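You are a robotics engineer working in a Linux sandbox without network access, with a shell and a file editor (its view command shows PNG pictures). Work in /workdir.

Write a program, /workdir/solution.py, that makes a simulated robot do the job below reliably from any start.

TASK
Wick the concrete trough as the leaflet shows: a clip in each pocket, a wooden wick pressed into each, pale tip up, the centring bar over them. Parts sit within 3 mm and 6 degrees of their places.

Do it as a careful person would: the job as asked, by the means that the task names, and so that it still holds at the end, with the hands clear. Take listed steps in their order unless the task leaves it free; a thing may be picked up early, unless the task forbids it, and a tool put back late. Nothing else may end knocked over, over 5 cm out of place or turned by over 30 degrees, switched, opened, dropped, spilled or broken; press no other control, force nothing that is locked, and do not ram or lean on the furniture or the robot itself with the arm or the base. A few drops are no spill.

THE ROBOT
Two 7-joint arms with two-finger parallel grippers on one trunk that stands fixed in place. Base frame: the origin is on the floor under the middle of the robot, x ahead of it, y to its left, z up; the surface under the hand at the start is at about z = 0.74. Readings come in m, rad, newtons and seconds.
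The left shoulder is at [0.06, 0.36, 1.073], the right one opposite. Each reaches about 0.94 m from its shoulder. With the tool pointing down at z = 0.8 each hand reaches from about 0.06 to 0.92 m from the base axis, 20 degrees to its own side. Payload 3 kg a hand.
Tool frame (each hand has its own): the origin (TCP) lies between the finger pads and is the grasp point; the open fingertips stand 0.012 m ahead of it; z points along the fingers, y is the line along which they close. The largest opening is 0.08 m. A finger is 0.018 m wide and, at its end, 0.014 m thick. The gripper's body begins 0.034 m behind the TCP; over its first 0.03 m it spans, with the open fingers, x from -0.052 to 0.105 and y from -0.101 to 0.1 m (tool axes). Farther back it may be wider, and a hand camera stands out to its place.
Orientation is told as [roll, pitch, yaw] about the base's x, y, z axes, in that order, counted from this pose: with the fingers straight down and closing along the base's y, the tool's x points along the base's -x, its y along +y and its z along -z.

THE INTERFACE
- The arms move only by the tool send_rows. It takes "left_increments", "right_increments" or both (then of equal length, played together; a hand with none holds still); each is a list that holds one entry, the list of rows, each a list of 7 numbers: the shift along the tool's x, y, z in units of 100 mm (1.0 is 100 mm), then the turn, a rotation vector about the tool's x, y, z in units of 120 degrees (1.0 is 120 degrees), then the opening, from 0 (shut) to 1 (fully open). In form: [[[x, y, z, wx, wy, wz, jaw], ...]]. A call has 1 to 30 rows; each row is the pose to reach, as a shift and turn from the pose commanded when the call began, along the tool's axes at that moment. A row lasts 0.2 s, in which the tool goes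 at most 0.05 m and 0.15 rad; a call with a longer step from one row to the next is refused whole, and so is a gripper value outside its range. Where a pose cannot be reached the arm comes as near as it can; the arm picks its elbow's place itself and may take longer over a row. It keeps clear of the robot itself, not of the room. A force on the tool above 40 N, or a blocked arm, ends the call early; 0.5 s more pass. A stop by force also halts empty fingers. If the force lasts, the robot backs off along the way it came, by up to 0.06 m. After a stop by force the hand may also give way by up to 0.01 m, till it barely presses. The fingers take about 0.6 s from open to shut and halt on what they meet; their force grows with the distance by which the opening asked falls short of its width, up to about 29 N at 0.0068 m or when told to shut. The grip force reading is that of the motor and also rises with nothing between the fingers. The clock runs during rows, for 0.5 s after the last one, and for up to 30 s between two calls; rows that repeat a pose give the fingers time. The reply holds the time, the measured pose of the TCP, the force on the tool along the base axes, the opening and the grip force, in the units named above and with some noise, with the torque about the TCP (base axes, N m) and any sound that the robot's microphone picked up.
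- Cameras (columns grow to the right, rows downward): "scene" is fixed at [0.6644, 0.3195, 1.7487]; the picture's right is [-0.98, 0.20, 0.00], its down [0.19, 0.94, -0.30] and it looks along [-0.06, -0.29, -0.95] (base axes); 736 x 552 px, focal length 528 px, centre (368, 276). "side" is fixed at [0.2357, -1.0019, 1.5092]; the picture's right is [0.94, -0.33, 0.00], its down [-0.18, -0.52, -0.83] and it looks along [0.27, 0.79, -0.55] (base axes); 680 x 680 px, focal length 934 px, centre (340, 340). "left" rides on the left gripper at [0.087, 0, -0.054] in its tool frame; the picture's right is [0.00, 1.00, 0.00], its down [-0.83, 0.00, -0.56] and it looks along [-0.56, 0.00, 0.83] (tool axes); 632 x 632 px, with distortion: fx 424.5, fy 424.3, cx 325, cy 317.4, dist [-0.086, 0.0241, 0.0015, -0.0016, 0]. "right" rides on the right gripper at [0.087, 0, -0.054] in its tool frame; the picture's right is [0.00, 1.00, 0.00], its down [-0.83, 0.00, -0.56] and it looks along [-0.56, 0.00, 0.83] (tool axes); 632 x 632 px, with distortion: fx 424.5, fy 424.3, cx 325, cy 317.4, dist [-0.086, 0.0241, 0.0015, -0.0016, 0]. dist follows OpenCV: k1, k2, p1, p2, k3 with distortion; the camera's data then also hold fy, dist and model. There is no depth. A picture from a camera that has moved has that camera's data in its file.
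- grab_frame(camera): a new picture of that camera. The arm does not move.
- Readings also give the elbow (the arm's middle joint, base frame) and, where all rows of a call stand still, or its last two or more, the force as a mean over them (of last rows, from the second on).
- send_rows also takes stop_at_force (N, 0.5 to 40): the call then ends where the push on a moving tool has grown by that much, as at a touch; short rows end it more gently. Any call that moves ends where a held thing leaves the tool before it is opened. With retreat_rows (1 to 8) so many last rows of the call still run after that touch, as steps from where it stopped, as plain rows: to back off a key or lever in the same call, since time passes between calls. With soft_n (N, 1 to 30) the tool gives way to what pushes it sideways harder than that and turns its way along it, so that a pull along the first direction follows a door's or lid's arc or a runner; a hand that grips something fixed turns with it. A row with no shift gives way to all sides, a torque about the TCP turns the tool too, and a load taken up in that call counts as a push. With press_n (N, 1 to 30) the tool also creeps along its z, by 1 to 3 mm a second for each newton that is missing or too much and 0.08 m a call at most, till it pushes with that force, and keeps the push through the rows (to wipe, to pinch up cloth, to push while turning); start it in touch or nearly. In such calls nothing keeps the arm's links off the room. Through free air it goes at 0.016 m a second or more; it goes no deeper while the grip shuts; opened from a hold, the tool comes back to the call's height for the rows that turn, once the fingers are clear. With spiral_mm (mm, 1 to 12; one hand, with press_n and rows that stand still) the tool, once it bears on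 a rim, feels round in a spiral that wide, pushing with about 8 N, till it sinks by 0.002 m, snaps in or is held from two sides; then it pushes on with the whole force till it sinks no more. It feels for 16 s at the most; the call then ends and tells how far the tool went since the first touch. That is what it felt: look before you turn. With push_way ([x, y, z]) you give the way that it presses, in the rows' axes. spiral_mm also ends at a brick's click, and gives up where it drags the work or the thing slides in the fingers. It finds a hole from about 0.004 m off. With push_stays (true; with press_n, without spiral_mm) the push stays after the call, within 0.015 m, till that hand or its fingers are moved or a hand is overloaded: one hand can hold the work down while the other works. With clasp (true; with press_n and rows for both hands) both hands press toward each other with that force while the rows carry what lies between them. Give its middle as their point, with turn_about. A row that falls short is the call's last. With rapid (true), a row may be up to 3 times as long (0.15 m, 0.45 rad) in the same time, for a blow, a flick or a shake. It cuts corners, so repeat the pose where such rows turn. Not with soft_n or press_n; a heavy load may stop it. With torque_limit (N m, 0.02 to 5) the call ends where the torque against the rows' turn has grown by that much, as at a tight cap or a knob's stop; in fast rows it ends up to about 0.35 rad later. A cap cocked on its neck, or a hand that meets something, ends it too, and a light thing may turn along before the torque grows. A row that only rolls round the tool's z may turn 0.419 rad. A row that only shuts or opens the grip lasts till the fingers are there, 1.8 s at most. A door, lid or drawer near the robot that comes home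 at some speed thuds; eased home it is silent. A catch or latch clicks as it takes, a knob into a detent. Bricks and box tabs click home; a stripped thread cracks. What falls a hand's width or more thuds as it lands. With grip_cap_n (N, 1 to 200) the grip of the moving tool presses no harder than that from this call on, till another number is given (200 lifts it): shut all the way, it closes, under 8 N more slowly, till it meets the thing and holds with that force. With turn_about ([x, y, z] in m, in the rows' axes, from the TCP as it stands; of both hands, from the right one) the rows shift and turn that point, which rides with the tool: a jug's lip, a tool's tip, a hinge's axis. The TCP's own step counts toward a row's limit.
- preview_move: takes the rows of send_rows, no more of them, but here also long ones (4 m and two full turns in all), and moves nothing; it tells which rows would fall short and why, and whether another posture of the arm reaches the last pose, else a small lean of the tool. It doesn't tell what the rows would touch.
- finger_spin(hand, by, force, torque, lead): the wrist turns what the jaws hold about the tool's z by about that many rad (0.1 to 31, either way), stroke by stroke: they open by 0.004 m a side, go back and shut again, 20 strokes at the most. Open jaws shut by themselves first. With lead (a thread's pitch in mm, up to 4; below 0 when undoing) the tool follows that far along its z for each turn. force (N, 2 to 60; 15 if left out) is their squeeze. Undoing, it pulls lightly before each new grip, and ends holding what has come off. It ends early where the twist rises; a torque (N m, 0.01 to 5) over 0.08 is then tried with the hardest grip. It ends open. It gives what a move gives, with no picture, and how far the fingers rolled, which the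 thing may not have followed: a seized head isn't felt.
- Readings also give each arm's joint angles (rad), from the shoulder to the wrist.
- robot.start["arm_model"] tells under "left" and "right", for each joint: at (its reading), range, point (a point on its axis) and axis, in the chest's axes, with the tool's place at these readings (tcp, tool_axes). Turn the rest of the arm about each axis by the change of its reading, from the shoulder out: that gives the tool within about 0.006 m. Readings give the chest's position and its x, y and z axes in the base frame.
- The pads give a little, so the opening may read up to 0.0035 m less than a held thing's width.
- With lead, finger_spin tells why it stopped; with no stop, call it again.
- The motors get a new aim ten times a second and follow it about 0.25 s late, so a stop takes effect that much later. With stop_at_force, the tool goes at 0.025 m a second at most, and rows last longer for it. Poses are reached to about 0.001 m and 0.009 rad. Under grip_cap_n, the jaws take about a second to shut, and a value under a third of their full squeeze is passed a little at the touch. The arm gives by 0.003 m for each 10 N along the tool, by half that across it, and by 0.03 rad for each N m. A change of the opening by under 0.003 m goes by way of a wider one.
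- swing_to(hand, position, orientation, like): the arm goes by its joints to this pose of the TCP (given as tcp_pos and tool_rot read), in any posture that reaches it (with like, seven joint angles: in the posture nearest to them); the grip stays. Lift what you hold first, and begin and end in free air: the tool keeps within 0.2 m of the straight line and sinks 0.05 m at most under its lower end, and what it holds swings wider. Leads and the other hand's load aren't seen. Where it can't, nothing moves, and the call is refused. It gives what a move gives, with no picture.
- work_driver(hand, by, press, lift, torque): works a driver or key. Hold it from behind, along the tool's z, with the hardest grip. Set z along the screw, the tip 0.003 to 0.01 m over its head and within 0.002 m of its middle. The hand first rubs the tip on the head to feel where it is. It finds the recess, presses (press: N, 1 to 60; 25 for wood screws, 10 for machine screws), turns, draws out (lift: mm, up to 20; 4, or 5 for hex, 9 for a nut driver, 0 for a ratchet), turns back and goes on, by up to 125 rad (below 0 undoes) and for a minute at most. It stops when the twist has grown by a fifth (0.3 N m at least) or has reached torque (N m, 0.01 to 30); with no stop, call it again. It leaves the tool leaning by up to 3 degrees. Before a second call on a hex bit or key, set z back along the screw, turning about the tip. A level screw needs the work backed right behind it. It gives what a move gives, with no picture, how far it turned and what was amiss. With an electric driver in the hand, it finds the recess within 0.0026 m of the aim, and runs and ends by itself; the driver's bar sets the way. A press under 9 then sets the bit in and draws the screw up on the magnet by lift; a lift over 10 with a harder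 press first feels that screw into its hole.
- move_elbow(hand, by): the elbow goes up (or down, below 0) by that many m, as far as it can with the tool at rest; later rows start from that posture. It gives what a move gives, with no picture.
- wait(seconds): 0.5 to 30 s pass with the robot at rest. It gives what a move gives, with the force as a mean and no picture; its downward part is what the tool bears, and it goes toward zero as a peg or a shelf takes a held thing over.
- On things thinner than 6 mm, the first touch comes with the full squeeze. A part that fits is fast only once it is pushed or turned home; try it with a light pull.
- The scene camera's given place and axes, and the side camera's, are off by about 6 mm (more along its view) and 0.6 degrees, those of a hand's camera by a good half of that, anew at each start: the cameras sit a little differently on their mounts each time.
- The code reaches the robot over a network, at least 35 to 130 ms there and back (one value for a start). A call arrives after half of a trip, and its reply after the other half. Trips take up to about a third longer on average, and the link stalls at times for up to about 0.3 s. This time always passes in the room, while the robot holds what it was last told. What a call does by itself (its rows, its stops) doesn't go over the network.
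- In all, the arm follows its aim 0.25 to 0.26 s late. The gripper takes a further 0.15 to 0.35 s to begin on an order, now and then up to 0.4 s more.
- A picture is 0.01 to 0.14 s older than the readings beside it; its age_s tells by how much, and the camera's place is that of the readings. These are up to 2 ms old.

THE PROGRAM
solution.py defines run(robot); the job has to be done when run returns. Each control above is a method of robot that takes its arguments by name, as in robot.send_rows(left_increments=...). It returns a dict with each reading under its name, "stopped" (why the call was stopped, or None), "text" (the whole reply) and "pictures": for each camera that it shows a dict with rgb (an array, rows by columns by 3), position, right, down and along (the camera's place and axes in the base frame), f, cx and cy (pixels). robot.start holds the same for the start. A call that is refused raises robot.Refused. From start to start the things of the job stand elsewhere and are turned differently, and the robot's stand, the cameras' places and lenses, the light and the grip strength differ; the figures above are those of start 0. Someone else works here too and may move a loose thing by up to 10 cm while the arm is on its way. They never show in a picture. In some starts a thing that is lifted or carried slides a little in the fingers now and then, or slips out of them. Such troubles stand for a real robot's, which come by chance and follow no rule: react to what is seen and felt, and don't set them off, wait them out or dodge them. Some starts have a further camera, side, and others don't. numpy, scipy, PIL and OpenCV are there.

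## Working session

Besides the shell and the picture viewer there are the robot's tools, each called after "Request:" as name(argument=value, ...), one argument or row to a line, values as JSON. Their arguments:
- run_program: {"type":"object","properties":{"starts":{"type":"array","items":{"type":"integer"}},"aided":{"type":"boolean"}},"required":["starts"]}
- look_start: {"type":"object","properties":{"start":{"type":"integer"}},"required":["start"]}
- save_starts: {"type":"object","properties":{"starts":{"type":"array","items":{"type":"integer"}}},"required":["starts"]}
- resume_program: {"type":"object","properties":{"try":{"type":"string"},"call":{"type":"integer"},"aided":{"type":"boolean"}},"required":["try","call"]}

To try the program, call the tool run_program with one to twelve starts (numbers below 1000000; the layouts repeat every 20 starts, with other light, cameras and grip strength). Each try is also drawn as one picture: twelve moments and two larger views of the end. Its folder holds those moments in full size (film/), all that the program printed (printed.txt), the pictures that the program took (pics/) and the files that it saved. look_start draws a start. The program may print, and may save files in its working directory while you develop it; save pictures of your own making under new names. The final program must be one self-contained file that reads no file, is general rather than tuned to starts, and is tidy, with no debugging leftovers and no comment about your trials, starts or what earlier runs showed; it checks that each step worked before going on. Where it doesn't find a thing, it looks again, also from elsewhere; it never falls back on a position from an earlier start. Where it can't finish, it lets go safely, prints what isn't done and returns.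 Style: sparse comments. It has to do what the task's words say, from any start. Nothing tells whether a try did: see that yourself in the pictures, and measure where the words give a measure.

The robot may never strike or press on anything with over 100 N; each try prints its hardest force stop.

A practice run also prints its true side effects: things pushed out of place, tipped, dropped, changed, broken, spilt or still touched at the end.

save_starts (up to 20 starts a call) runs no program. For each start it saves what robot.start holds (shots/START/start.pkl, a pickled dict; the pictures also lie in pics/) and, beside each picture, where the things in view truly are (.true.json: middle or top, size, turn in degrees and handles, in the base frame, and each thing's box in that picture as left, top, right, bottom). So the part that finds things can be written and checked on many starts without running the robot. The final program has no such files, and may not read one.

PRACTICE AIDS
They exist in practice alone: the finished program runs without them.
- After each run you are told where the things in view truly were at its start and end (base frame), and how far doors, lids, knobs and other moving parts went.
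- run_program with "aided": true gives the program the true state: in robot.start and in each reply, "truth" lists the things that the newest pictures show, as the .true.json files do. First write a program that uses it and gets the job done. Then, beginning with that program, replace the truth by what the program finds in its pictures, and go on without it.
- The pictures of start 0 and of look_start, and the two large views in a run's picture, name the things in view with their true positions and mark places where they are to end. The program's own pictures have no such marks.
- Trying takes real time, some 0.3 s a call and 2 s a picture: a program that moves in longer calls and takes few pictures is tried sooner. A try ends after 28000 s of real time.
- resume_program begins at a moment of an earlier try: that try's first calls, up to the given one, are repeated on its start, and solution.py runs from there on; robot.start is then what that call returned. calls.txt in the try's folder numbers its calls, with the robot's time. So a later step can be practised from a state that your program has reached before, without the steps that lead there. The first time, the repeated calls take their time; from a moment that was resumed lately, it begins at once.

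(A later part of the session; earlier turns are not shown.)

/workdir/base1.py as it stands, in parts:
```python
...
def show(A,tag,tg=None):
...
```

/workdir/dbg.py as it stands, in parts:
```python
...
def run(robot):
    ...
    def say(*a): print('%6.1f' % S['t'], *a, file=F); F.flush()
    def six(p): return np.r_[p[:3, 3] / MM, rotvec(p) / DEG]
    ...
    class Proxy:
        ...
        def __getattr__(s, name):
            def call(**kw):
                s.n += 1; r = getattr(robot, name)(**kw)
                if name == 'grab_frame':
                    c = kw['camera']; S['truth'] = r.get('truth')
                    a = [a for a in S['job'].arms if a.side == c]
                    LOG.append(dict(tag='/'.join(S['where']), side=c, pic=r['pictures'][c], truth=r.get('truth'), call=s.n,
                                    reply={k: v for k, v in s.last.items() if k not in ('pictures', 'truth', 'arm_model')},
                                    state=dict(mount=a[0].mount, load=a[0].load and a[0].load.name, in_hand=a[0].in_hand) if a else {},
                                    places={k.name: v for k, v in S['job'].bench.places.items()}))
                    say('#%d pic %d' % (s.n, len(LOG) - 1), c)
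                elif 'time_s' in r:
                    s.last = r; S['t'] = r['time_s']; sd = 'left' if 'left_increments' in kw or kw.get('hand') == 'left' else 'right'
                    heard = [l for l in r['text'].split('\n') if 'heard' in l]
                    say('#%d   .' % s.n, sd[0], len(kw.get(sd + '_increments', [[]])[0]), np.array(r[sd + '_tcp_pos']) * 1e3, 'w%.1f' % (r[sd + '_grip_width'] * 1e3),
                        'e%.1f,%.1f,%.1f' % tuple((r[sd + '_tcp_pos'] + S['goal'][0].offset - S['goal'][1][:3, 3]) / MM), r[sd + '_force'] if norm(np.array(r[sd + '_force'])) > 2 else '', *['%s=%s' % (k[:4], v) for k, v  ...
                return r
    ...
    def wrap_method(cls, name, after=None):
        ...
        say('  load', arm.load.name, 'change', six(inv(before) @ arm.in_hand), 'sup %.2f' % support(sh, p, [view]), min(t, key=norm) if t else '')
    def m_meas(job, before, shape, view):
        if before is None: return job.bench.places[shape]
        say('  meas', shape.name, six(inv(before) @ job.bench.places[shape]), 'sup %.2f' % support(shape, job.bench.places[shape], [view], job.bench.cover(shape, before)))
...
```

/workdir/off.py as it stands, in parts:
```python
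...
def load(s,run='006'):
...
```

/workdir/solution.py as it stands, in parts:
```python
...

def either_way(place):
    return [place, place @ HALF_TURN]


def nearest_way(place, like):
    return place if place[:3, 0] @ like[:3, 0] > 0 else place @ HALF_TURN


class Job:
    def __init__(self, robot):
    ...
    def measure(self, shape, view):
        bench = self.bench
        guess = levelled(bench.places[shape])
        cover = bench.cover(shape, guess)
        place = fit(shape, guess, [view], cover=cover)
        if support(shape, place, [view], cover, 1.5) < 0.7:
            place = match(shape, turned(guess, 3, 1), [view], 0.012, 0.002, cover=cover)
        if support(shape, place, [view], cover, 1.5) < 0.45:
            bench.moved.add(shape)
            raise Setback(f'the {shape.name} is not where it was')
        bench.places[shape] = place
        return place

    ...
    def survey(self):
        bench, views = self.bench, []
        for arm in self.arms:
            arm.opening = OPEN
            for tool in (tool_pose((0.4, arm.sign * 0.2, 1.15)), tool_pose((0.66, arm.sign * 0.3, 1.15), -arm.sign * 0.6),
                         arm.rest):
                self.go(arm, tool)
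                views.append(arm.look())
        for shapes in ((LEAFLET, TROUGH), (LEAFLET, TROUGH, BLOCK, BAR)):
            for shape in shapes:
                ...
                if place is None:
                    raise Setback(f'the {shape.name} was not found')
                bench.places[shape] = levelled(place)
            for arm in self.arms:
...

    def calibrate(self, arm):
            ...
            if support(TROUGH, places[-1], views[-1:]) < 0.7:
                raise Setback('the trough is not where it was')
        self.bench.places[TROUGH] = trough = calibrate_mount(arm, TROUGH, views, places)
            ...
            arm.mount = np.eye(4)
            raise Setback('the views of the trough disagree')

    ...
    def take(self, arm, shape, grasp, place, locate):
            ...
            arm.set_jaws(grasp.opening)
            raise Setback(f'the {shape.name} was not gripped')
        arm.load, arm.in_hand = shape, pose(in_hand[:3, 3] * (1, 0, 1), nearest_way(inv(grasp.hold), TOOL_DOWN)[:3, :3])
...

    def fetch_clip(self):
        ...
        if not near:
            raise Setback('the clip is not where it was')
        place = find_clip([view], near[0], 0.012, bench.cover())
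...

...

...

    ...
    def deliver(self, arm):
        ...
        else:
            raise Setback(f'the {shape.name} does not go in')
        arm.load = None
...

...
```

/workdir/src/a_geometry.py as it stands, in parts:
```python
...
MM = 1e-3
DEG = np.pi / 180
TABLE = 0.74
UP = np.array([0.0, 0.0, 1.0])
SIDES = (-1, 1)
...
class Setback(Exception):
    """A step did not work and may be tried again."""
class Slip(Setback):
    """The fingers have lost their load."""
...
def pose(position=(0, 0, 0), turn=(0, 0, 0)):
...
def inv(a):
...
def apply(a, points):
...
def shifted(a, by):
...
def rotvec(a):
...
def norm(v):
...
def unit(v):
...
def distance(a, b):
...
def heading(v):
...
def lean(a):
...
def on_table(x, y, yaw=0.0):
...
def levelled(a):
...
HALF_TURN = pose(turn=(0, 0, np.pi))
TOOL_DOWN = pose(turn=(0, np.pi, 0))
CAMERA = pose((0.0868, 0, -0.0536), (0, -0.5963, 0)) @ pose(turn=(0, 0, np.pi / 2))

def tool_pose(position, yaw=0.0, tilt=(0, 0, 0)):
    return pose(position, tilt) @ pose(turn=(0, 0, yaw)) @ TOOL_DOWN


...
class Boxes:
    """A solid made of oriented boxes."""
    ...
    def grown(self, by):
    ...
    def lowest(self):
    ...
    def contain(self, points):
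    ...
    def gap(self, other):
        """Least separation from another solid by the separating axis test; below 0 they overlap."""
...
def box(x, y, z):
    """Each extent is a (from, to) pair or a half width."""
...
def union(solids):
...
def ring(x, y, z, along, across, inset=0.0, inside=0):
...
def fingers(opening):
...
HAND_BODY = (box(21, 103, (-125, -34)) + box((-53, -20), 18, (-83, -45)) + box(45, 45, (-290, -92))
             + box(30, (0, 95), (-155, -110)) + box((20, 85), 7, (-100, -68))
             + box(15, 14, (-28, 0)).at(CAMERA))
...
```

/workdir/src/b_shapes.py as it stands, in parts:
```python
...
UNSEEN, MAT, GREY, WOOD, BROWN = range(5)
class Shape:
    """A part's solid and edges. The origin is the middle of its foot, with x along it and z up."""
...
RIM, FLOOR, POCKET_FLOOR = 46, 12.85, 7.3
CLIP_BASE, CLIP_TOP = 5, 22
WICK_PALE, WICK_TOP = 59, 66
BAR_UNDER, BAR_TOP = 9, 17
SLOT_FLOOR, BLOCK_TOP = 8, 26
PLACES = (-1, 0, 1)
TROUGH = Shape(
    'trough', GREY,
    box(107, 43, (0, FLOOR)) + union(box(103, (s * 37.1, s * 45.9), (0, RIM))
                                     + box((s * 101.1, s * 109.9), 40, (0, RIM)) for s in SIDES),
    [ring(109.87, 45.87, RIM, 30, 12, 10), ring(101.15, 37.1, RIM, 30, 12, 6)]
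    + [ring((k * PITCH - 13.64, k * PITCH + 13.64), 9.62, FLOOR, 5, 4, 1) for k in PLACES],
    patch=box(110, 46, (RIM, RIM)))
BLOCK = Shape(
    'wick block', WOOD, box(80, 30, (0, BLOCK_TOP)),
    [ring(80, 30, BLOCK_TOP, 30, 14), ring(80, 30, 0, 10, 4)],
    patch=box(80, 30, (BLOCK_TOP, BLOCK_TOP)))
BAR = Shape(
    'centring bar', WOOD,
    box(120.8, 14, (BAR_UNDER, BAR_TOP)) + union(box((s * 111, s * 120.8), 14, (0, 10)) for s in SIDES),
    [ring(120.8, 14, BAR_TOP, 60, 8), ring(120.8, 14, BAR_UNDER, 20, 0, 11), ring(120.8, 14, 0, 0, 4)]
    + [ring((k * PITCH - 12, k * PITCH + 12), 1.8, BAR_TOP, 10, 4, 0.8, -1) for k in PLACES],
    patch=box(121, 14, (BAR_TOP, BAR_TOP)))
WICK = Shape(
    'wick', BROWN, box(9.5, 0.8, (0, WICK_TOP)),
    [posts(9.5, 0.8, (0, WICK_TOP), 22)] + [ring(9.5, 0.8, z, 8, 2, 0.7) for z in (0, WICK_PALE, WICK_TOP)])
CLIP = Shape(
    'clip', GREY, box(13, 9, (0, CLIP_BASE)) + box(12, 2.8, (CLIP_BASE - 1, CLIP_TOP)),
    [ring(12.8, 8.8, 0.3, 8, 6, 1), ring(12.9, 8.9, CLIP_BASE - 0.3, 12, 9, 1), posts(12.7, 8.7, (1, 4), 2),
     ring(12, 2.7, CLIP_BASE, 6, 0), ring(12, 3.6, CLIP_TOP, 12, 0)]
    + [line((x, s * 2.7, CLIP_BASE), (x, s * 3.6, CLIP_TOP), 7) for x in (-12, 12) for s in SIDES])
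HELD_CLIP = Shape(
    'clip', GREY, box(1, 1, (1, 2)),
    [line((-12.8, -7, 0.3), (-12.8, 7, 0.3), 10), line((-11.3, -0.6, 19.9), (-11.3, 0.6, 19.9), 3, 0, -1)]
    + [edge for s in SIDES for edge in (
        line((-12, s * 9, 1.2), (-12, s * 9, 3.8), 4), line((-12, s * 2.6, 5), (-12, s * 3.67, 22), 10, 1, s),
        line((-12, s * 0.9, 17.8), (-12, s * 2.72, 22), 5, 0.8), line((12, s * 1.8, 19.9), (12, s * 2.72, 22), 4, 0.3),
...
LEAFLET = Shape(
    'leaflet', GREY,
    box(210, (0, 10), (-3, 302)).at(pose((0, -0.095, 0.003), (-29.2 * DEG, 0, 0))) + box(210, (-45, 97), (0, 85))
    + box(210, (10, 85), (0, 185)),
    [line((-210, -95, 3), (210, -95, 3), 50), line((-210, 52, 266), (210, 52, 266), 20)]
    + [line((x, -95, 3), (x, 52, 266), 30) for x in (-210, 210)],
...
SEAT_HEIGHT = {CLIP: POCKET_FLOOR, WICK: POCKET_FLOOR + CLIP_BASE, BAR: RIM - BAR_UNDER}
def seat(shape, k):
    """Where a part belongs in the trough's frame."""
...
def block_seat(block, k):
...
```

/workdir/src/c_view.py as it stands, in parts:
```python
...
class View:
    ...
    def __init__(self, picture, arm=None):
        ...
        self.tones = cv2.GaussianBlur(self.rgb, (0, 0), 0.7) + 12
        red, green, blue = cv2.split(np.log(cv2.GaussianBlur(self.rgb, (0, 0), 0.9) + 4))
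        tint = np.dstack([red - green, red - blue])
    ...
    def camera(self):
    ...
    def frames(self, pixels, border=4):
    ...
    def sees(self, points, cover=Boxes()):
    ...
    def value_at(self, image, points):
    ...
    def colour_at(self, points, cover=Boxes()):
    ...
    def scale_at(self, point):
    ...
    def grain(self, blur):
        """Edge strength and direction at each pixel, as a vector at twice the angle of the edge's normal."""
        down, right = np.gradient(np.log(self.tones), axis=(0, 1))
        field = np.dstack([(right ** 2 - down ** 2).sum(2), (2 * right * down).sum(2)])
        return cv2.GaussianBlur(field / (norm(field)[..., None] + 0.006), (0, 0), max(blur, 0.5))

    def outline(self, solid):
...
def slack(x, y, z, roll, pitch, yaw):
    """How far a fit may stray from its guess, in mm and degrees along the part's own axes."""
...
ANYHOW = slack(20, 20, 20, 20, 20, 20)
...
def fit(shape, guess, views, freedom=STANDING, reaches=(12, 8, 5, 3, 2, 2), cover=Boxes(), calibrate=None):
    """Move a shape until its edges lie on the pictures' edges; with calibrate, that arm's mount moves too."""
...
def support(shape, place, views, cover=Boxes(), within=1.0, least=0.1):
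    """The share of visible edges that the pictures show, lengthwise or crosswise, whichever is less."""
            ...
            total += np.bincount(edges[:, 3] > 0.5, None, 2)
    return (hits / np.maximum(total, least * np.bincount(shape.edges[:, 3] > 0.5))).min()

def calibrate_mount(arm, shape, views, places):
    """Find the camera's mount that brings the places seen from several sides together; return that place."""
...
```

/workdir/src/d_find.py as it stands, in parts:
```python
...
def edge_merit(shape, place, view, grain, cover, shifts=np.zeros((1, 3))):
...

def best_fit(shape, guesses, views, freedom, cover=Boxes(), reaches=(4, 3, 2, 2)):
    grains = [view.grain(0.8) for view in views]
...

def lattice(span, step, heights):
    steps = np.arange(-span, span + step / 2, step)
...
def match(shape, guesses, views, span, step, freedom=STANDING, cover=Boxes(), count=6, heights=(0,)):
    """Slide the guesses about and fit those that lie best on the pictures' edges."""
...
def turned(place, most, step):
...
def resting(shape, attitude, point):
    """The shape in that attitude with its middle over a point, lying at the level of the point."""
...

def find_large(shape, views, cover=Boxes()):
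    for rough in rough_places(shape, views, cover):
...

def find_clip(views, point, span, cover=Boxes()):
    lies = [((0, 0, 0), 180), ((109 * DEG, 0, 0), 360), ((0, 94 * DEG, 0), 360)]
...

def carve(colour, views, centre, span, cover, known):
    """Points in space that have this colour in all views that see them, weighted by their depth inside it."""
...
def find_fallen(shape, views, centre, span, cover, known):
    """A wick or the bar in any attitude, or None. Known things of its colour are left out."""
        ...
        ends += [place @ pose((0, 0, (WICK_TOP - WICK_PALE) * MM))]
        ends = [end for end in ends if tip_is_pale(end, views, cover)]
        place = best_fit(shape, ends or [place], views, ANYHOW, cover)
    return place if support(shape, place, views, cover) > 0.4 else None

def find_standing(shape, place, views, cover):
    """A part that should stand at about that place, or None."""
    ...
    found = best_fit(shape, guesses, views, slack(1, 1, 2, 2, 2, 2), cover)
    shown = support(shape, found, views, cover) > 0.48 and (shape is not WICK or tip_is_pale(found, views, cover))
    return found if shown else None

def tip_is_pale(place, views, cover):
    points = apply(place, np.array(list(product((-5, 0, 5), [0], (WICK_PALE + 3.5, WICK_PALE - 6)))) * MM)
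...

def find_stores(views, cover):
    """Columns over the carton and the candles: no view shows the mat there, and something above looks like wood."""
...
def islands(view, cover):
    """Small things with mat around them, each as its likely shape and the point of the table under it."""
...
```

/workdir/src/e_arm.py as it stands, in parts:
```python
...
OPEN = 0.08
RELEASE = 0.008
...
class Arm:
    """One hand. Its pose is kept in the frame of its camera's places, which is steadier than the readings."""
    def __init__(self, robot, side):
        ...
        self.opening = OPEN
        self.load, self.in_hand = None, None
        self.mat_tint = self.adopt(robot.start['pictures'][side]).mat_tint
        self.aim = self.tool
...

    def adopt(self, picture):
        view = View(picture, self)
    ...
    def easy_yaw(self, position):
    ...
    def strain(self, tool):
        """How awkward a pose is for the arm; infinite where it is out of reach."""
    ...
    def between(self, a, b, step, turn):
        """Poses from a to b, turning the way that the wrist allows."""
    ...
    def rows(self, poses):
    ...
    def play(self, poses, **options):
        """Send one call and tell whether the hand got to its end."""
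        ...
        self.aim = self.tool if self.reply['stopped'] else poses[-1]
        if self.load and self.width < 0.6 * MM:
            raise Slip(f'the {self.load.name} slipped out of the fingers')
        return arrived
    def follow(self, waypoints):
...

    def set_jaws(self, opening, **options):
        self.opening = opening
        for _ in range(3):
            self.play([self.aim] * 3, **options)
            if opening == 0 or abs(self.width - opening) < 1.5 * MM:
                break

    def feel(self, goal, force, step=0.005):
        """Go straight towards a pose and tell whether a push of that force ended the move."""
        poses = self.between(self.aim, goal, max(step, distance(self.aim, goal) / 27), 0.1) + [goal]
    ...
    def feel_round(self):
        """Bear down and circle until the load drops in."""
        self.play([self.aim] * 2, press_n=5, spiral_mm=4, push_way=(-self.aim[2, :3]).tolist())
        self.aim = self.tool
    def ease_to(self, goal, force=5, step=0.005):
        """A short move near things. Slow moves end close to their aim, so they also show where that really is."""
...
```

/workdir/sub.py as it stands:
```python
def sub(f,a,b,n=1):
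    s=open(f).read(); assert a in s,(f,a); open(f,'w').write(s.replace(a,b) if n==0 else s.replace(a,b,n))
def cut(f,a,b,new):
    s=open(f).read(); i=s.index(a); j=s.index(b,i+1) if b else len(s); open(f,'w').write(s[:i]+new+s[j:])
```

```bash
cd /workdir && grep -l preview runs/*/calls.txt | head -3; grep -h -i -m3 "short\|reach" runs/00[1-5]*/printed.txt runs/00[1-5]*/log.txt 2>/dev/null | cut -c1-260 | head -6
python - <<'E'
from sub import *
f='src/d_find.py'
cut(f,"def best_fit(","def lattice",'''def likeness(shape, place, views, cover):
    return (np.mean([edge_merit(shape, place, view, view.grain(0.8), cover) for view in views])
            + 0.3 * support(shape, place, views, cover, 0.7))


def best_fit(shape, guesses, views, freedom, cover=Boxes(), reaches=(4, 3, 2, 2)):
    return max((fit(shape, guess, views, freedom, reaches, cover) for guess in guesses),
               key=lambda place: likeness(shape, place, views, cover))


''')
cut(f,"def find_clip(","def carve",'''def find_clip(views, points, cover):
    """The likeliest clip about those points, on its foot, its side or its end, or None."""
    lies = [pose(turn=(0, 0, yaw * DEG)) @ pose(turn=np.multiply(tilt, DEG))
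            for tilt, sweep in (((0, 0, 0), 180), ((105, 0, 0), 360), ((0, 94, 0), 360)) for yaw in range(0, sweep, 12)]
    best, least = None, 0.46
    for point in points:
        place = match(CLIP, [resting(CLIP, lie, point) for lie in lies], views, 0.014, 0.002,
                      slack(3, 3, 3, 6, 6, 6), cover, 12)
        tilts = [pose(CLIP.middle, np.multiply(tilt, DEG)) @ pose(-CLIP.middle)
                 for tilt in product((-15, 0, 15), (-12, 0, 12), [0])]
        place = match(CLIP, [place @ tilt for tilt in tilts], views, 0.003, 0.001, slack(2, 2, 2, 3, 3, 3), cover,
                      heights=np.arange(-6, 3, 2) * MM)
        if likeness(CLIP, place, views, cover) > least:
            best, least = place, likeness(CLIP, place, views, cover)
    return best


def busy_points(views, ground, cover, count=5):
    """The points of the ground that have the most edges just above them in all views."""
    points = ground + 0.009 * UP
    seen = np.array([view.sees(points, cover) for view in views])
    busy = [view.value_at(ndimage.gaussian_filter(norm(view.grain(0.8)), 0.005 * view.scale_at(points.mean(0))), points)
            for view in views]
    merit = np.where(seen, busy, 1).min(0) * (seen.sum(0) > 1)
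    for _ in range(count):
        best = ground[merit.argmax()]
        yield best
        merit[norm(ground - best) < 0.025] = 0


''')
sub(f,"tip_is_pale(end,","wick_shows(end,")
sub(f,"""        place = best_fit(shape, ends or [place], views, ANYHOW, cover)
    return place if support(shape, place, views, cover) > 0.4 else None""","""        if not ends:
            return None
        place = best_fit(shape, ends, views, ANYHOW, cover)
    return place if support(shape, place, views, cover) > 0.5 else None""")
sub(f,"tip_is_pale(found,","wick_shows(found,")
cut(f,"def tip_is_pale","def find_stores",'''def wick_shows(place, views, cover):
    """Whether the pictures are brown where the wick's body should be and pale where its tip should be."""
    facing = [view for view in views if abs(unit((view.camera - place)[:3, 3]) @ place[:3, 1]) > 0.15]

    def share(colour, heights):
        points = apply(place, np.array(list(product((-5, 0, 5), [0], heights))) * MM)
        seen = [found == colour for view in facing for found in view.colour_at(points)[view.sees(points, cover)]]
        return sum(seen) / max(len(seen), 2)

    return share(BROWN, range(4, WICK_PALE - 4, 5)) > 0.6 and share(GREY, [WICK_TOP - 3]) > 0.5


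''')
sub(f,"def find_large(shape, views, cover=Boxes()):","def find_large(shape, views):\n    cover = Boxes()")
sub('src/c_view.py','''        down, right = np.gradient(np.log(self.tones), axis=(0, 1))
        field = np.dstack([(right ** 2 - down ** 2).sum(2), (2 * right * down).sum(2)])
        return cv2.GaussianBlur(field / (norm(field)[..., None] + 0.006), (0, 0), max(blur, 0.5))
''','''        if blur not in self.grains:
            down, right = np.gradient(np.log(self.tones), axis=(0, 1))
            field = np.dstack([(right ** 2 - down ** 2).sum(2), (2 * right * down).sum(2)])
            self.grains[blur] = cv2.GaussianBlur(field / (norm(field)[..., None] + 0.006), (0, 0), max(blur, 0.5))
        return self.grains[blur]
''')
sub('src/c_view.py',"        red, green, blue =","        self.grains = {}\n        red, green, blue =")

f='src/e_arm.py'
sub(f,"        self.load, self.in_hand = None, None\n","        self.load, self.grasp, self.in_hand = None, None, None\n")
sub(f,"""        if self.load and self.width < 0.6 * MM:
            raise Slip(f'the {self.load.name} slipped out of the fingers')""","""        if self.load and self.width < self.grasp.width / 2:
            name, self.load = self.load.name, None
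            raise Slip(f'the {name} slipped out of the fingers')""")
sub(f,"    def set_jaws",'''    def can_reach(self, waypoints):
        """Ask the robot whether the arm can go through these poses."""
        poses = [p for a, b in zip([self.aim] + waypoints, waypoints) for p in self.between(a, b, 0.4, 1.0)]
        try:
            text = self.robot.preview_move(**self.rows(poses))['text']
        except self.robot.Refused:
            return False
        return 'short' not in text

    def set_jaws''')
sub(f,"    def adopt(",'''    def wrist(self, tool):
        """The bulk of the wrist, which stands off the tool's axis towards the shoulder."""
        back = tool[:3, 3] - 0.207 * tool[:3, 2]
        off = unit(np.cross(tool[:3, 2], np.cross(self.shoulder - back, tool[:3, 2])))
        axes = np.column_stack([off, np.cross(tool[:3, 2], off), tool[:3, 2]])
        return box(50, 60, 50).at(pose(back + 0.088 * off, axes))

    def adopt(''')
E
cat > src/f_bench.py <<'E'
# ---------------------------------------------------------------- the bench

TRAVEL_HEIGHT = TABLE + 0.092
TABLE_TOP = box(2000, 2000, (-100, 0)).at(on_table(0, 0))


class Bench:
    """What is known to stand where. Fitted parts are kept in the trough's frame, by shape and pocket."""

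    def __init__(self):
        self.places = {}
        self.moved = set()
        self.stores = Boxes()
        self.loose = []
        self.stock = set(PLACES)
        self.fitted = {}

    def parts(self, apart_from=None, place=None):
        found = list(self.places.items()) + [(shape, self.places[TROUGH] @ at) for (shape, _), at in self.fitted.items()]
        if BLOCK in self.places:
            found += [(WICK, block_seat(self.places[BLOCK], k)) for k in self.stock]
        return [(shape, at) for shape, at in found if shape is not apart_from or distance(at, place) > 0.014]

    def solid(self, apart_from=None, place=None):
        """The table and all that is on it, apart from the given shape at the given place."""
        loose = [box(14, 14, (0, CLIP_TOP)).at(pose(point)) for shape, point in self.loose if shape is CLIP
                 and (place is None or norm((point - apply(place, apart_from.middle))[:2]) > 0.018)]
        return union([TABLE_TOP, self.stores, *loose] + [shape.solid.at(at) for shape, at in self.parts(apart_from, place)])

    def cover(self, apart_from=None, place=None):
        """What may hide a thing in a picture."""
        return union(shape.solid.at(at).grown(-0.3 * MM) for shape, at in self.parts(apart_from, place))

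    def missing(self, shape):
        return [k for k in ([0] if shape is BAR else PLACES) if (shape, k) not in self.fitted]

    def misfits(self, within, degrees):
        """The wicks, or the bar, that sit farther than that from their seats."""
        def off(shape, k, at):
            points = shape.middle * np.array([[1], [2]])
            return (norm(apply(at, points) - apply(seat(shape, k), points)).max() > within
                    or norm(rotvec(at)) > degrees * DEG)

        return [(shape, k) for (shape, k), at in self.fitted.items() if shape is not CLIP and off(shape, k, at)]

    def target(self, shape, k):
        """Where to aim a part: at its seat, or for the bar along the line of the wicks' tips."""
        place = self.places[TROUGH] @ seat(shape, k)
        if shape is not BAR:
            return place
        x, y, _ = np.transpose([apply(self.fitted[WICK, n], WICK_TOP * MM * UP) for n in PLACES])
        slope = (y[2] - y[0]) / (x[2] - x[0])
        return place @ pose((0, (y - slope * x)[:2].mean(), 0), (0, 0, slope))

    def seat_under(self, shape, place):
        """The number of the open seat that a part has fallen into, if any."""
        room = {CLIP: (2, 2, 2.8), WICK: (6, 3, 12), BAR: (4, 3, 11)}[shape]
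        for k in self.missing(shape):
            off = nearest_way(inv(self.places[TROUGH] @ seat(shape, k)) @ place, np.eye(4))
            if (np.abs(off[:3, 3]) / MM < room).all() and norm(rotvec(off)) < (14 if shape is WICK else 6) * DEG:
                return k
        return None

    def notice(self, view):
        """Note the large things that have gone from their places, and the small ones lying about."""
        spread = np.array(list(product(np.linspace(-1, 1, 13), SIDES, [0])))
        for shape, place in self.places.items():
            points = spread * np.maximum(shape.patch.halves[0] - 0.014, 0.006)
            seen = view.colour_at(apply(place @ shape.patch.frames[0], points))
            if (seen == MAT).sum() > max(2, 0.15 * (seen != UNSEEN).sum()):
                self.moved.add(shape)
        clear = view.camera[2, 3] > TABLE + 0.14 and not self.moved and not len(view.load.halves)
        found = list(islands(view, (self.cover() + self.stores).grown(0.005))) if clear else []
        around = lattice(0.008, 0.008, [0.005])
        self.loose = found + [(shape, point) for shape, point in self.loose
                              if (view.colour_at(point + around) != MAT).mean() > 0.2
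                              and all(norm(point - new) > 0.02 for _, new in found)]

    def find(self, shape, views, centre, span):
        """A part that lies anyhow about a point, on the table or on other things, or None."""
        cover = self.cover()
        known = union(other.solid.at(at) for other, at in self.parts() if other.colour == shape.colour
                      and other not in (TROUGH, LEAFLET) or shape is BAR and other is LEAFLET).grown(0.004)
        if shape is not CLIP:
            return find_fallen(shape, views, centre, span, cover, known + self.stores)
        ground = (lattice(span, 0.004, np.array([0, FLOOR, BAR_TOP, BLOCK_TOP]) * MM) + (*centre[:2], TABLE)).reshape(-1, 3)
        ground = ground[(cover + TABLE_TOP).contain(ground - 0.003 * UP) & ~known.grown(0.008).contain(ground)
                        & ~(cover + self.stores).grown(0.004).contain(ground + 0.009 * UP)]
        return find_clip(views, busy_points(views, ground, cover), cover) if len(ground) else None

    def free_spots(self, near):
        """Bare places of the table that both arms reach."""
        things = self.solid()
        points = (lattice(0.24, 0.04, [TABLE]) + (0.6, 0, 0))[:8].reshape(-1, 3)
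        merit = np.array([min(box(1, 1, (0, 300)).at(pose(point)).gap(Boxes(things.frames[1:], things.halves[1:])), 0.09)
                          - 0.1 * norm(point - near) for point in points])
        for _ in range(3):
            best = points[merit.argmax()]
            yield best
            merit[norm(points - best) < 0.11] = -np.inf

    def ledges(self):
        """Places for a wick lying on the block with its pale end over the edge."""
        edges = ([(x, side * 30, side * 90) for x in (-55, -25, 0, 25, 55) for side in SIDES]
                 + [(side * 80, y, 90 - side * 90) for y in (-16, 16) for side in SIDES])
        lying = pose((-40 * MM, 0, (BLOCK_TOP + 4) * MM), (0, np.pi / 2, 0)) @ pose(turn=(0, 0, np.pi / 2))
        return [self.places[BLOCK] @ pose((x * MM, y * MM, 0), (0, 0, yaw * DEG)) @ lying for x, y, yaw in edges]

    def raised(self, arm, tool, extra=0.0):
        return shifted(tool, UP * max(0, TRAVEL_HEIGHT + extra - arm.solid(tool).lowest()))

    def route(self, arm, goal):
        """Waypoints up, turned, across and down that stay clear of everything known."""
        things = self.solid()
        tall = self.stores + union(shape.solid.at(at) for shape, at in self.parts() if shape is LEAFLET)

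        def room(tool):
            hand = arm.solid(tool) + arm.wrist(tool)
            return min(hand.gap(tall), 2 * hand.gap(things)) if np.isfinite(arm.strain(tool)) else -np.inf

        def drawn_in(tool, by):
            return shifted(tool, by * unit((arm.shoulder - tool[:3, 3]) * (1, 1, 0)))

        start, end = self.raised(arm, arm.aim), self.raised(arm, goal)
        needed = min(0.02, max(room(start) - 0.002, 0.002), max(room(end) - 0.002, 0.002))
        for extra, pull, share in product((0, 0.07, 0.2), (0, 0.06, 0.15), (0, 0.5, 1)):
            a, b = (drawn_in(self.raised(arm, tool, extra), pull) for tool in (start, end))
            height = max(a[2, 3], b[2, 3]) if arm.load else 0
            turning = np.maximum(a[:3, 3] + share * (b[:3, 3] - a[:3, 3]), (-np.inf, -np.inf, height))
            middle = [pose(turning, a[:3, :3]), pose(turning, b[:3, :3])] if arm.load or share else []
            way = [start, a, *middle, b, end]
            if all(room(p) > needed for u, v in zip(way, way[1:]) if not np.allclose(u, v)
                   for p in arm.between(u, v, 0.03, 0.2)):
                return way + [goal]
        raise Setback(f'no clear way for the {arm.side} hand')

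    def vantage(self, arm, point, span, yaws=None, nod=0.0):
        """An easy pose from which the hand's camera sees a point from about that far, near one of those yaws."""
        outward = unit(np.cross(point - arm.shoulder, UP))
        asides = (-0.48, 0.48) if arm.load is BAR else [0]
        turns = product(np.arange(-np.pi, np.pi, 0.3), [0]) if yaws is None else product(yaws, (0, -0.4, 0.4, -1, 1))
        options = []
        for (yaw, swerve), slant, extra, aside in product(turns, (0, 0.2, 0.4, 0.6), (0, 0.04, 0.1, 0.2), asides):
            turn = tool_pose((0, 0, 0), yaw + swerve, slant * outward) @ pose(turn=(0, nod, 0))
            sight = unit(np.array([-np.sin(24 * DEG), aside, np.cos(24 * DEG)]))
            tool = shifted(turn, point - apply(turn, CAMERA[:3, 3] + (span + extra) * sight))
            effort = arm.strain(tool) + 0.3 * abs(arm.yaw(tool) - arm.yaw(arm.tool)) + distance(tool, arm.tool)
            options.append((effort + 3 * slant + 20 * extra + 6 * abs(swerve), tool))
        things = self.solid()
        for _, tool in sorted(options, key=lambda option: option[0]):
            tool = self.raised(arm, tool)
            if np.isfinite(arm.strain(tool)) and arm.solid(tool).gap(things) > 0.012:
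                return tool
        raise Setback(f'the {arm.side} hand cannot get a view there')


E
cat > src/g_grasp.py <<'E'
# ---------------------------------------------------------------- grasps

Grasp = namedtuple('Grasp', 'cost hold width opening squeeze skims works')
Plan = namedtuple('Plan', 'arm grasp place goal')
MOST_LEAN = 53 * DEG
SKIM = 15


def grasps_across(axis, point, width, angles, backs=(0,), cost=0, squeeze=200, works=False):
    """Grasps closing along one axis of a part, coming from those angles about it, set back by so many mm."""
    for side, angle, back, narrow in product(SIDES, angles, backs, (0, 1)):
        closing = side * np.eye(3)[axis]
        approach = apply(pose(turn=closing * angle * DEG), (1, 0, 0) if axis == 2 else -UP)
        hold = pose((point - back * approach) * MM, np.column_stack([np.cross(closing, approach), closing, approach]))
        yield Grasp(cost + narrow + back / 4, hold, width * MM, (width + 12.5 - 6 * narrow) * MM, squeeze,
                    back == SKIM, works)


SLANTS, ALL_ROUND, DEPTHS = range(-40, 41, 5), range(-180, 180, 10), (0, 4, 8)
WORKING_GRASPS = {
    CLIP: [*grasps_across(1, (0, 0, 21.5), 6.1, SLANTS, works=True)],
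    WICK: [*grasps_across(1, (0, 0, 52), 1.2, SLANTS, works=True),
           *grasps_across(0, (0, 0, 58), 18.5, range(-52, 53, 4), cost=5, squeeze=14, works=True)],
    BAR: [*grasps_across(1, (0, 0, 15.5), 27.7, SLANTS, works=True)],
}
RESCUE_GRASPS = {
    CLIP: [*grasps_across(1, (0, 0, 21), 6.1, range(-100, 101, 10), DEPTHS),
           *grasps_across(0, (0, 0, 10), 25, ALL_ROUND, DEPTHS),
           *grasps_across(2, (0, 0, 11), 22, ALL_ROUND, DEPTHS, cost=2)],
    WICK: [grasp for axis, z, width in ((0, 56, 18.5), (0, 33, 18.5), (0, 10, 18.5), (1, 56, 1.2), (1, 33, 1.2),
                                        (1, 10, 1.2), (2, 33, 65.5))
           for angles, backs in [(ALL_ROUND, DEPTHS)] + [((-90, 90), [SKIM])] * (axis != 1)
           for grasp in grasps_across(axis, (0, 0, z), width, angles, backs, cost=axis, squeeze=10)],
    BAR: [grasp for axis, width in ((1, 27.7), (2, 8)) for x in (-31, 31)
          for grasp in grasps_across(axis, (x, 0, 13), width, ALL_ROUND, DEPTHS)],
}


def tool_lean(tool):
    return np.pi - lean(tool)


def pick_pose(place, grasp):
    """The tool's pose for a grasp, its jaws kept level as far as the part will follow them."""
    tool = place @ grasp.hold
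    slope = np.clip(np.arcsin(np.clip(tool[2, 1], -1, 1)), -15 * DEG, 15 * DEG)
    return pose(tool[:3, 3], slope * unit(np.cross(UP, tool[:3, 1]))) @ pose(turn=tool[:3, :3])


def clearance(arm, tool, opening, things):
    if not np.isfinite(arm.strain(shifted(tool, 0.09 * UP))):
        return -np.inf
    return min(fingers(opening).at(tool).gap(things), (HAND_BODY.at(tool) + arm.wrist(tool)).gap(things) - 0.003)


class Planner:
    """Chooses the arm, the grasp and the place to go to. Poses that led to a setback count against a plan."""

    def __init__(self, bench, arms):
        self.bench, self.arms = bench, arms
        self.failed = []

    def effort(self, arm, tool):
        if tool_lean(tool) > MOST_LEAN:
            return np.inf
        failures = sum(other is arm and distance(tool, old) < 0.012 and np.abs(tool - old).max() < 0.25
                       for other, old in self.failed)
        return arm.strain(tool) + 2 * tool_lean(tool) + 2 * failures

    def transfer(self, shape, places, grasps, goals, ask=True):
        """The easiest way from one of the places to one of goals(grasp), given as (cost, place), or None."""
        arms = [arm for arm in self.arms if arm.load] or self.arms
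        picks = [(0 if arm.load else grasp.cost + self.effort(arm, pick_pose(place, grasp)), arm, grasp, place)
                 for arm, grasp, place in product(arms, grasps, places)]
        best, least = None, np.inf
        for cost, arm, grasp, place in sorted(picks, key=lambda pick: pick[0]):
            if cost >= least:
                break
            things, pick = self.bench.solid(shape, place), pick_pose(place, grasp)
            cost += 0 if arm.load else tightness(clearance(arm, pick, grasp.opening, things))
            ends = [(cost + extra + self.effort(arm, goal @ grasp.hold), goal)
                    for extra, goal in (goals(grasp) if cost < least else []) if cost + extra < least]
            for total, goal in sorted(ends, key=lambda end: end[0]):
                if total >= least:
                    break
                put = goal @ grasp.hold
                total += 0.3 * abs(arm.yaw(put) - arm.yaw(pick)) + tightness(clearance(arm, put, grasp.width + RELEASE, things))
                way = [self.bench.raised(arm, pick), pick][:0 if arm.load else 2] + [self.bench.raised(arm, put), put]
                if total < least and (not ask or arm.can_reach(way)):
                    best, least = Plan(arm, grasp, place, goal), total - 0.3
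        return best

    def to_seat(self, shape, places, grasps, numbers=None, ask=True):
        seats = [(0, way) for k in numbers or self.bench.missing(shape) for way in either_way(self.bench.target(shape, k))]
        return self.transfer(shape, places, [grasp for grasp in grasps if grasp.works], lambda _: seats, ask)

    def to_ledge(self, place, grasps):
        ledges = [(0, way) for ledge in self.bench.ledges() if self.to_seat(WICK, [ledge], WORKING_GRASPS[WICK], ask=False)
                  for way in either_way(ledge)]
        return self.transfer(WICK, [place], grasps, lambda _: ledges)

    def to_table(self, shape, place, grasps):
        """To a bare place, if possible so nearly upright that the part settles on its foot."""
        spots, things = list(self.bench.free_spots(place[:3, 3])), self.bench.solid(shape, place)

        def goals(grasp):
            for nod in np.arange(-45, 46, 15) * DEG:
                attitude = TOOL_DOWN @ pose(turn=(nod, 0, 0) if shape is BAR else (0, nod, 0)) @ inv(grasp.hold)
                cost = 0 if shape is WICK else 4 * lean(attitude) if lean(attitude) < 40 * DEG else 12
                for spot, yaw in product(spots, np.arange(0, 360, 45) * DEG):
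                    goal = resting(shape, pose(turn=yaw * UP) @ attitude, spot + 3 * MM * UP)
                    if shape is not BAR or shape.solid.at(shifted(goal, 0.01 * UP)).gap(things) > 0.01:
                        yield cost + 5 * norm(spot - spots[0]), goal

        return self.transfer(shape, [place], grasps, goals)

    def aside(self, shape, place, grasps):
        return shape is WICK and self.to_ledge(place, grasps) or self.to_table(shape, place, grasps)

    def drag(self, shape, place):
        """An arm and two poses that slide a hemmed-in part into the open under the shut fingertips, or None."""
        things, middle = self.bench.solid(shape, place), apply(place, shape.middle)
        top = np.r_[middle[:2], apply(place, shape.edges[:, :3])[:, 2].max() + 0.015]
        walls = things.halves[:, 2] + things.frames[:, 2, 3] > middle[2] + 0.004
        walls = Boxes(things.frames[walls], things.halves[walls])
        shift = max(lattice(0.024, 0.008, [0]).reshape(-1, 3),
                    key=lambda by: sum(shape.solid.at(shifted(place, share * by)).gap(walls) for share in (0.5, 1)))
        options = [(arm, tool_pose(top + share * shift, yaw)) for arm, yaw, share
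                   in product(self.arms, np.arange(0, 360, 15) * DEG, (0, 0.3))]
        costs = [self.effort(arm, tool) + tightness(min(clearance(arm, end, 0, things) for end in (tool, shifted(tool, shift))))
                 for arm, tool in options]
        return (*options[np.argmin(costs)], shift) if np.isfinite(min(costs)) else None


def tightness(room):
    return max(0, 6 - room / MM) / 2 if room > 1.2 * MM else np.inf


E
python - <<'E'
from sub import *
sub('src/a_geometry.py',"def tool_pose(",'''def either_way(place):
    return [place, place @ HALF_TURN]


def nearest_way(place, like):
    return place if place[:3, 0] @ like[:3, 0] > 0 else place @ HALF_TURN


def tool_pose(''')
E
cat > src/h_job.py <<'E'
# ---------------------------------------------------------------- the job

# Per part, in mm: how far it sinks from where it first meets its seat, how far short of home it counts as
# having entered, and the offsets to try.
Fitting = namedtuple('Fitting', 'depth entered offsets')
FITTING = {
    CLIP: Fitting(FLOOR - POCKET_FLOOR, 9, [(0, 0), (0, 0), (1.5, 0), (-1.5, 0)]),
    WICK: Fitting(CLIP_TOP - CLIP_BASE, 13, [(0, 0), (0, 1.5), (0, -1.5), (0, 3), (0, -3)]),
    BAR: Fitting(SEAT_HEIGHT[WICK] + WICK_TOP - RIM, 25,
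                 [(0, 0), (0, 0), (0, 0.8), (0, -0.8), (1.5, 0), (-1.5, 0), (0, 1.6), (0, -1.6)]),
}
TOUCH, PRESS = 3, 10
MOST_STEPS, MOST_SETBACKS = 120, 25


class Job:
    def __init__(self, robot):
        self.robot = robot
        self.arms = [Arm(robot, 'right'), Arm(robot, 'left')]
        self.bench = Bench()
        self.planner = Planner(self.bench, self.arms)
        self.surveyed, self.checked = False, True
        self.astray, self.trail = False, []
        self.attempt = None
        self.reseated = []

    # moving and looking

    def go(self, arm, goal, opening=OPEN):
        """Move one hand while the other is out of the way; an empty one takes that opening once it is clear."""
        for other in self.arms:
            if other is not arm and distance(other.tool, other.rest) > 0.05 and self.bench.places:
                other.follow(self.bench.route(other, other.rest))
        if not arm.load and opening != arm.opening:
            if distance(arm.aim, self.bench.raised(arm, arm.aim)) > 0.005:
                arm.follow([self.bench.raised(arm, arm.aim)])
            arm.opening = opening
        arm.follow(self.bench.route(arm, goal))

    def look(self, arm):
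        view = arm.look()
        self.bench.notice(view)
        for shape in self.bench.moved:
            raise Setback(f'the {shape.name} is not where it was')
        return view

    def look_at(self, arm, point, span, yaws=None):
        self.go(arm, self.bench.vantage(arm, point, span, yaws))
        return self.look(arm)

    def look_around(self, point, span, again=False):
        """Three views of a point, aslant to the trough; again, from other sides."""
        arm = self.nearest_arm(point)
        if again:
            yaws = [[arm.easy_yaw(point) + turn] for turn in (-1.8, 0, 1.8)]
        else:
            along = heading(self.bench.places[TROUGH][:3, 0])
            yaws = [[along + turn, along + turn + np.pi] for turn in (0.6, 1.57, 2.5)]
        return [self.look_at(arm, point, span, choice) for choice in yaws]

    def nearest_arm(self, point):
        return min(self.arms, key=lambda arm: norm(point - arm.shoulder) - 0.15 * (distance(arm.tool, arm.rest) > 0.05))

    def middle_of(self, shape):
        return apply(self.bench.places[shape], shape.middle)

    def measure(self, shape, views):
        bench = self.bench
        guess = levelled(bench.places[shape])
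        cover = bench.cover(shape, guess)
        place = fit(shape, guess, views, cover=cover)
        if support(shape, place, views, cover, 1.5) < 0.7:
            place = match(shape, turned(guess, 3, 1), views, 0.012, 0.002, cover=cover)
        if support(shape, place, views, cover, 1.5) < 0.45:
            bench.moved.add(shape)
            raise Setback(f'the {shape.name} is not where it was')
        bench.places[shape] = place
        return place

    def measure_sides(self, view):
        """Under the bar only the long walls of the trough show."""
        bench = self.bench
        place = fit(TROUGH_SIDES, bench.places[TROUGH], [view], slack(0.01, 5, 0.3, 0.1, 0.05, 2), (8, 5, 3, 2, 2))
        if support(TROUGH_SIDES, place, [view], within=1.5) < 0.5:
            bench.moved.add(TROUGH)
            raise Setback('the trough is not where it was')
        bench.places[TROUGH] = place

    def measure_load(self, arm, view):
        """Find the part in the fingers, where it may have slid or turned."""
        def slid(xs, zs, turns):
            return [view.tool @ pose((x * MM, 0, z * MM), (0, turn * DEG, 0)) @ arm.in_hand
                    for x, z, turn in product(xs, zs, turns)]

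        view.load = Boxes()
        if arm.load is CLIP:
            place = best_fit(HELD_CLIP, slid(range(-4, 5), (-2, 0, 2), [0]), [view], slack(2, 0.5, 1, 1, 1, 1))
        elif arm.load is BAR:
            place = best_fit(BAR, slid((-4, 0, 4), [0], (-4, 0, 4)), [view], slack(3, 1, 3, 0.3, 3, 2), reaches=(12, 8, 5, 3, 2, 2))
        elif arm.grasp.width > 0.01:
            place = best_fit(WICK, slid([0], [0], range(-16, 17, 2)), [view], slack(0.5, 1, 1, 3, 2, 1))
        else:
            place = fit(WICK, view.tool @ arm.in_hand, [view], slack(0.5, 0.5, 0.3, 0.5, 0.3, 0.3), (4, 3, 2, 2))
        arm.in_hand = inv(view.tool) @ place

    # finding the large things

    def survey(self):
        bench, views = self.bench, []
        for arm in self.arms:
            for tool in (tool_pose((0.4, arm.sign * 0.2, 1.15)), tool_pose((0.66, arm.sign * 0.3, 1.15), -arm.sign * 0.6),
                         arm.rest):
                self.go(arm, tool)
                views.append(arm.look())
        for shapes in ([LEAFLET, TROUGH], [LEAFLET, TROUGH, BLOCK]):
            for shape in shapes:
                place = find_large(shape, views)
                if place is None:
                    place = self.look_farther(shape, views)
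                bench.places[shape] = nearest_way(levelled(place), bench.places.get(shape, place))
            for arm in self.arms:
                if not arm.calibrated:
                    self.calibrate(arm)
        bench.places.pop(BAR, None)
        bar = find_large(BAR, views) if bench.missing(BAR) and all(arm.load is not BAR for arm in self.arms) else None
        if bar is not None:
            bench.places[BAR] = levelled(bar)
        bench.stores = find_stores(views, bench.cover().grown(0.008)).grown(0.008)
        bench.moved.clear()
        for view in views:
            bench.notice(view)
        self.surveyed = True

    def look_farther(self, shape, views):
        for arm, (x, y, yaw) in product(self.arms, ((0.55, 0.05, -1.2), (0.6, 0.1, 0.3), (0.45, 0.4, 0.6))):
            self.go(arm, tool_pose((x, arm.sign * y, 1.12), arm.sign * yaw))
            views.append(arm.look())
            self.go(arm, arm.rest)
            place = find_large(shape, views[-1:])
            if place is not None:
                return place
        raise Setback(f'the {shape.name} was not found')

    def calibrate(self, arm):
        trough, middle = self.bench.places[TROUGH], self.middle_of(TROUGH)
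        views, places = [], []
        for span, yaw, nod in ((0.26, -1.2, 0), (0.2, -0.5, -0.25), (0.33, 0, 0), (0.24, 0.2, 0.25), (0.22, 1, 0)):
            self.go(arm, self.bench.vantage(arm, middle, span, [heading(middle - arm.shoulder) + arm.sign * yaw], nod))
            views.append(arm.look())
            places.append(match(TROUGH, turned(trough, 3, 1.5), views[-1:], 0.024, 0.002, slack(20, 20, 6, 0.5, 0.5, 5),
                                heights=(-0.007, 0, 0.007)))
            if support(TROUGH, places[-1], views[-1:]) < 0.7:
                raise Setback('the trough is not where it was')
        self.bench.places[TROUGH] = trough = calibrate_mount(arm, TROUGH, views, places)
        arm.calibrated = all(support(TROUGH, trough, [view], within=1.5) > 0.65 for view in views)
        if not arm.calibrated:
            arm.mount = np.eye(4)
            raise Setback('the views of the trough disagree')

    def seek(self, shape):
        """Find a large thing again that has been moved."""
        bench, point = self.bench, self.middle_of(shape)
        arm = next((arm for arm in self.arms if arm.load), None) or self.nearest_arm(point)
        for span in (0.32, 0.45):
            self.go(arm, bench.vantage(arm, point, span))
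            view = arm.look()
            place = find_large(shape, [view])
            if place is not None:
                bench.places[shape] = nearest_way(levelled(place), bench.places[shape])
                bench.moved.discard(shape)
                bench.notice(view)
                return
        self.surveyed = False

    # fetching parts

    def fetch(self, shape):
        bench = self.bench
        loose = [point for kind, point in bench.loose if kind is shape]
        if self.astray:
            self.search(shape, self.trail + loose)
        elif shape is CLIP and loose:
            point = min(loose, key=lambda p: norm(p - self.middle_of(TROUGH)))
            views = self.look_around(point, 0.19)
            place = find_clip(views, [point], bench.cover())
            if place is None:
                bench.loose = [spot for spot in bench.loose if norm(spot[1] - point) > 0.02]
                raise Setback('the clip is not where it was')
            self.collect(CLIP, place)
        elif shape is WICK and bench.stock:
            self.fetch_from_block()
        elif shape is BAR and BAR in bench.places:
            point = self.middle_of(BAR)
            self.collect(BAR, self.measure(BAR, [self.look_at(self.nearest_arm(point), point, 0.24)]))
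        else:
            self.search(shape, loose + self.trail + [self.middle_of(s) for s in bench.places if s is not LEAFLET])

    def fetch_from_block(self):
        bench = self.bench
        point, along = apply(bench.places[BLOCK], (0, 0, 0.04)), heading(bench.places[BLOCK][:3, 0])
        views = [self.look_at(self.nearest_arm(point), point, 0.2, [along + side * np.pi / 2 for side in SIDES])]
        block = self.measure(BLOCK, views)
        bench.stock = {k for k in bench.stock if find_standing(WICK, block_seat(block, k), views, BLOCK.solid.at(block)) is not None}
        if not bench.stock:
            raise Setback('no wick shows in the block')
        plan = self.planner.to_seat(WICK, [block_seat(block, k) for k in bench.stock], WORKING_GRASPS[WICK])
        if not plan:
            raise Setback('no hand reaches both the wicks and the trough')
        k = min(bench.stock, key=lambda k: distance(block_seat(block, k), plan.place))
        self.take(WICK, plan, lambda view, _: block_seat(self.measure(BLOCK, [view]), k))
        bench.stock.discard(k)
        self.lift(plan.arm)

    def search(self, shape, points):
        """Look for a part about those points, at first from near, then from higher up and from other sides."""
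        bench = self.bench
        points = [point for i, point in enumerate(points) if all(norm((point - p)[:2]) > 0.06 for p in points[:i])]
        for again, point in product((False, True), points):
            point = np.r_[point[:2], TABLE + 0.02]
            views = self.look_around(point, 0.3 if again or shape is BAR else 0.22, again)
            place = bench.find(shape, views, point, 0.2 if again or shape is not CLIP else 0.105)
            if place is None:
                continue
            self.astray, self.trail = True, [apply(place, shape.middle)] + self.trail
            k = bench.seat_under(shape, place)
            if k is None:
                self.collect(shape, place)
            else:
                bench.fitted[shape, k] = nearest_way(inv(self.measure(TROUGH, views)) @ place, np.eye(4))
                self.astray, self.checked = False, False
            return
        self.astray, self.surveyed = False, False
        raise Setback(f'the {shape.name} was not found')

    def collect(self, shape, place):
        """Pick up a part for its seat, or else to put it where it can be gripped for that."""
        cover = self.bench.cover(shape, place)

        def locate(view, guess):
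            found = match(shape, [guess], [view], 0.004, 0.001, slack(1, 1, 1, 0.3, 0.3, 1), cover)
            if support(shape, found, [view], cover) > 0.4:
                return found
            if (view.colour_at(apply(guess, (shape.edges[:, :3] + shape.middle) / 2)) == MAT).mean() > 0.3:
                raise Setback(f'the {shape.name} is not where it was')
            return guess

        plan = (self.planner.to_seat(shape, [place], WORKING_GRASPS[shape])
                or self.planner.aside(shape, place, RESCUE_GRASPS[shape]))
        if not plan:
            return self.drag(shape, place)
        self.take(shape, plan, locate)
        self.bench.places.pop(shape, None)
        self.bench.loose = [spot for spot in self.bench.loose if norm((spot[1] - apply(place, shape.middle))[:2]) > 0.02]
        self.lift(plan.arm)

    def drag(self, shape, place):
        found = self.planner.drag(shape, place)
        if not found:
            raise Setback(f'the fingers cannot get at the {shape.name}')
        arm, tool, shift = found
        self.attempt = arm, tool
        self.go(arm, self.bench.raised(arm, tool), 0)
        arm.feel(shifted(tool, 0.005 * UP), TOUCH)
        if arm.feel(shifted(tool, -0.02 * UP), TOUCH, 1.2 * MM):
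            arm.play([shifted(arm.aim, -MM * UP)])
            arm.feel(shifted(arm.aim, shift), PRESS, 2 * MM)
        self.lift(arm)

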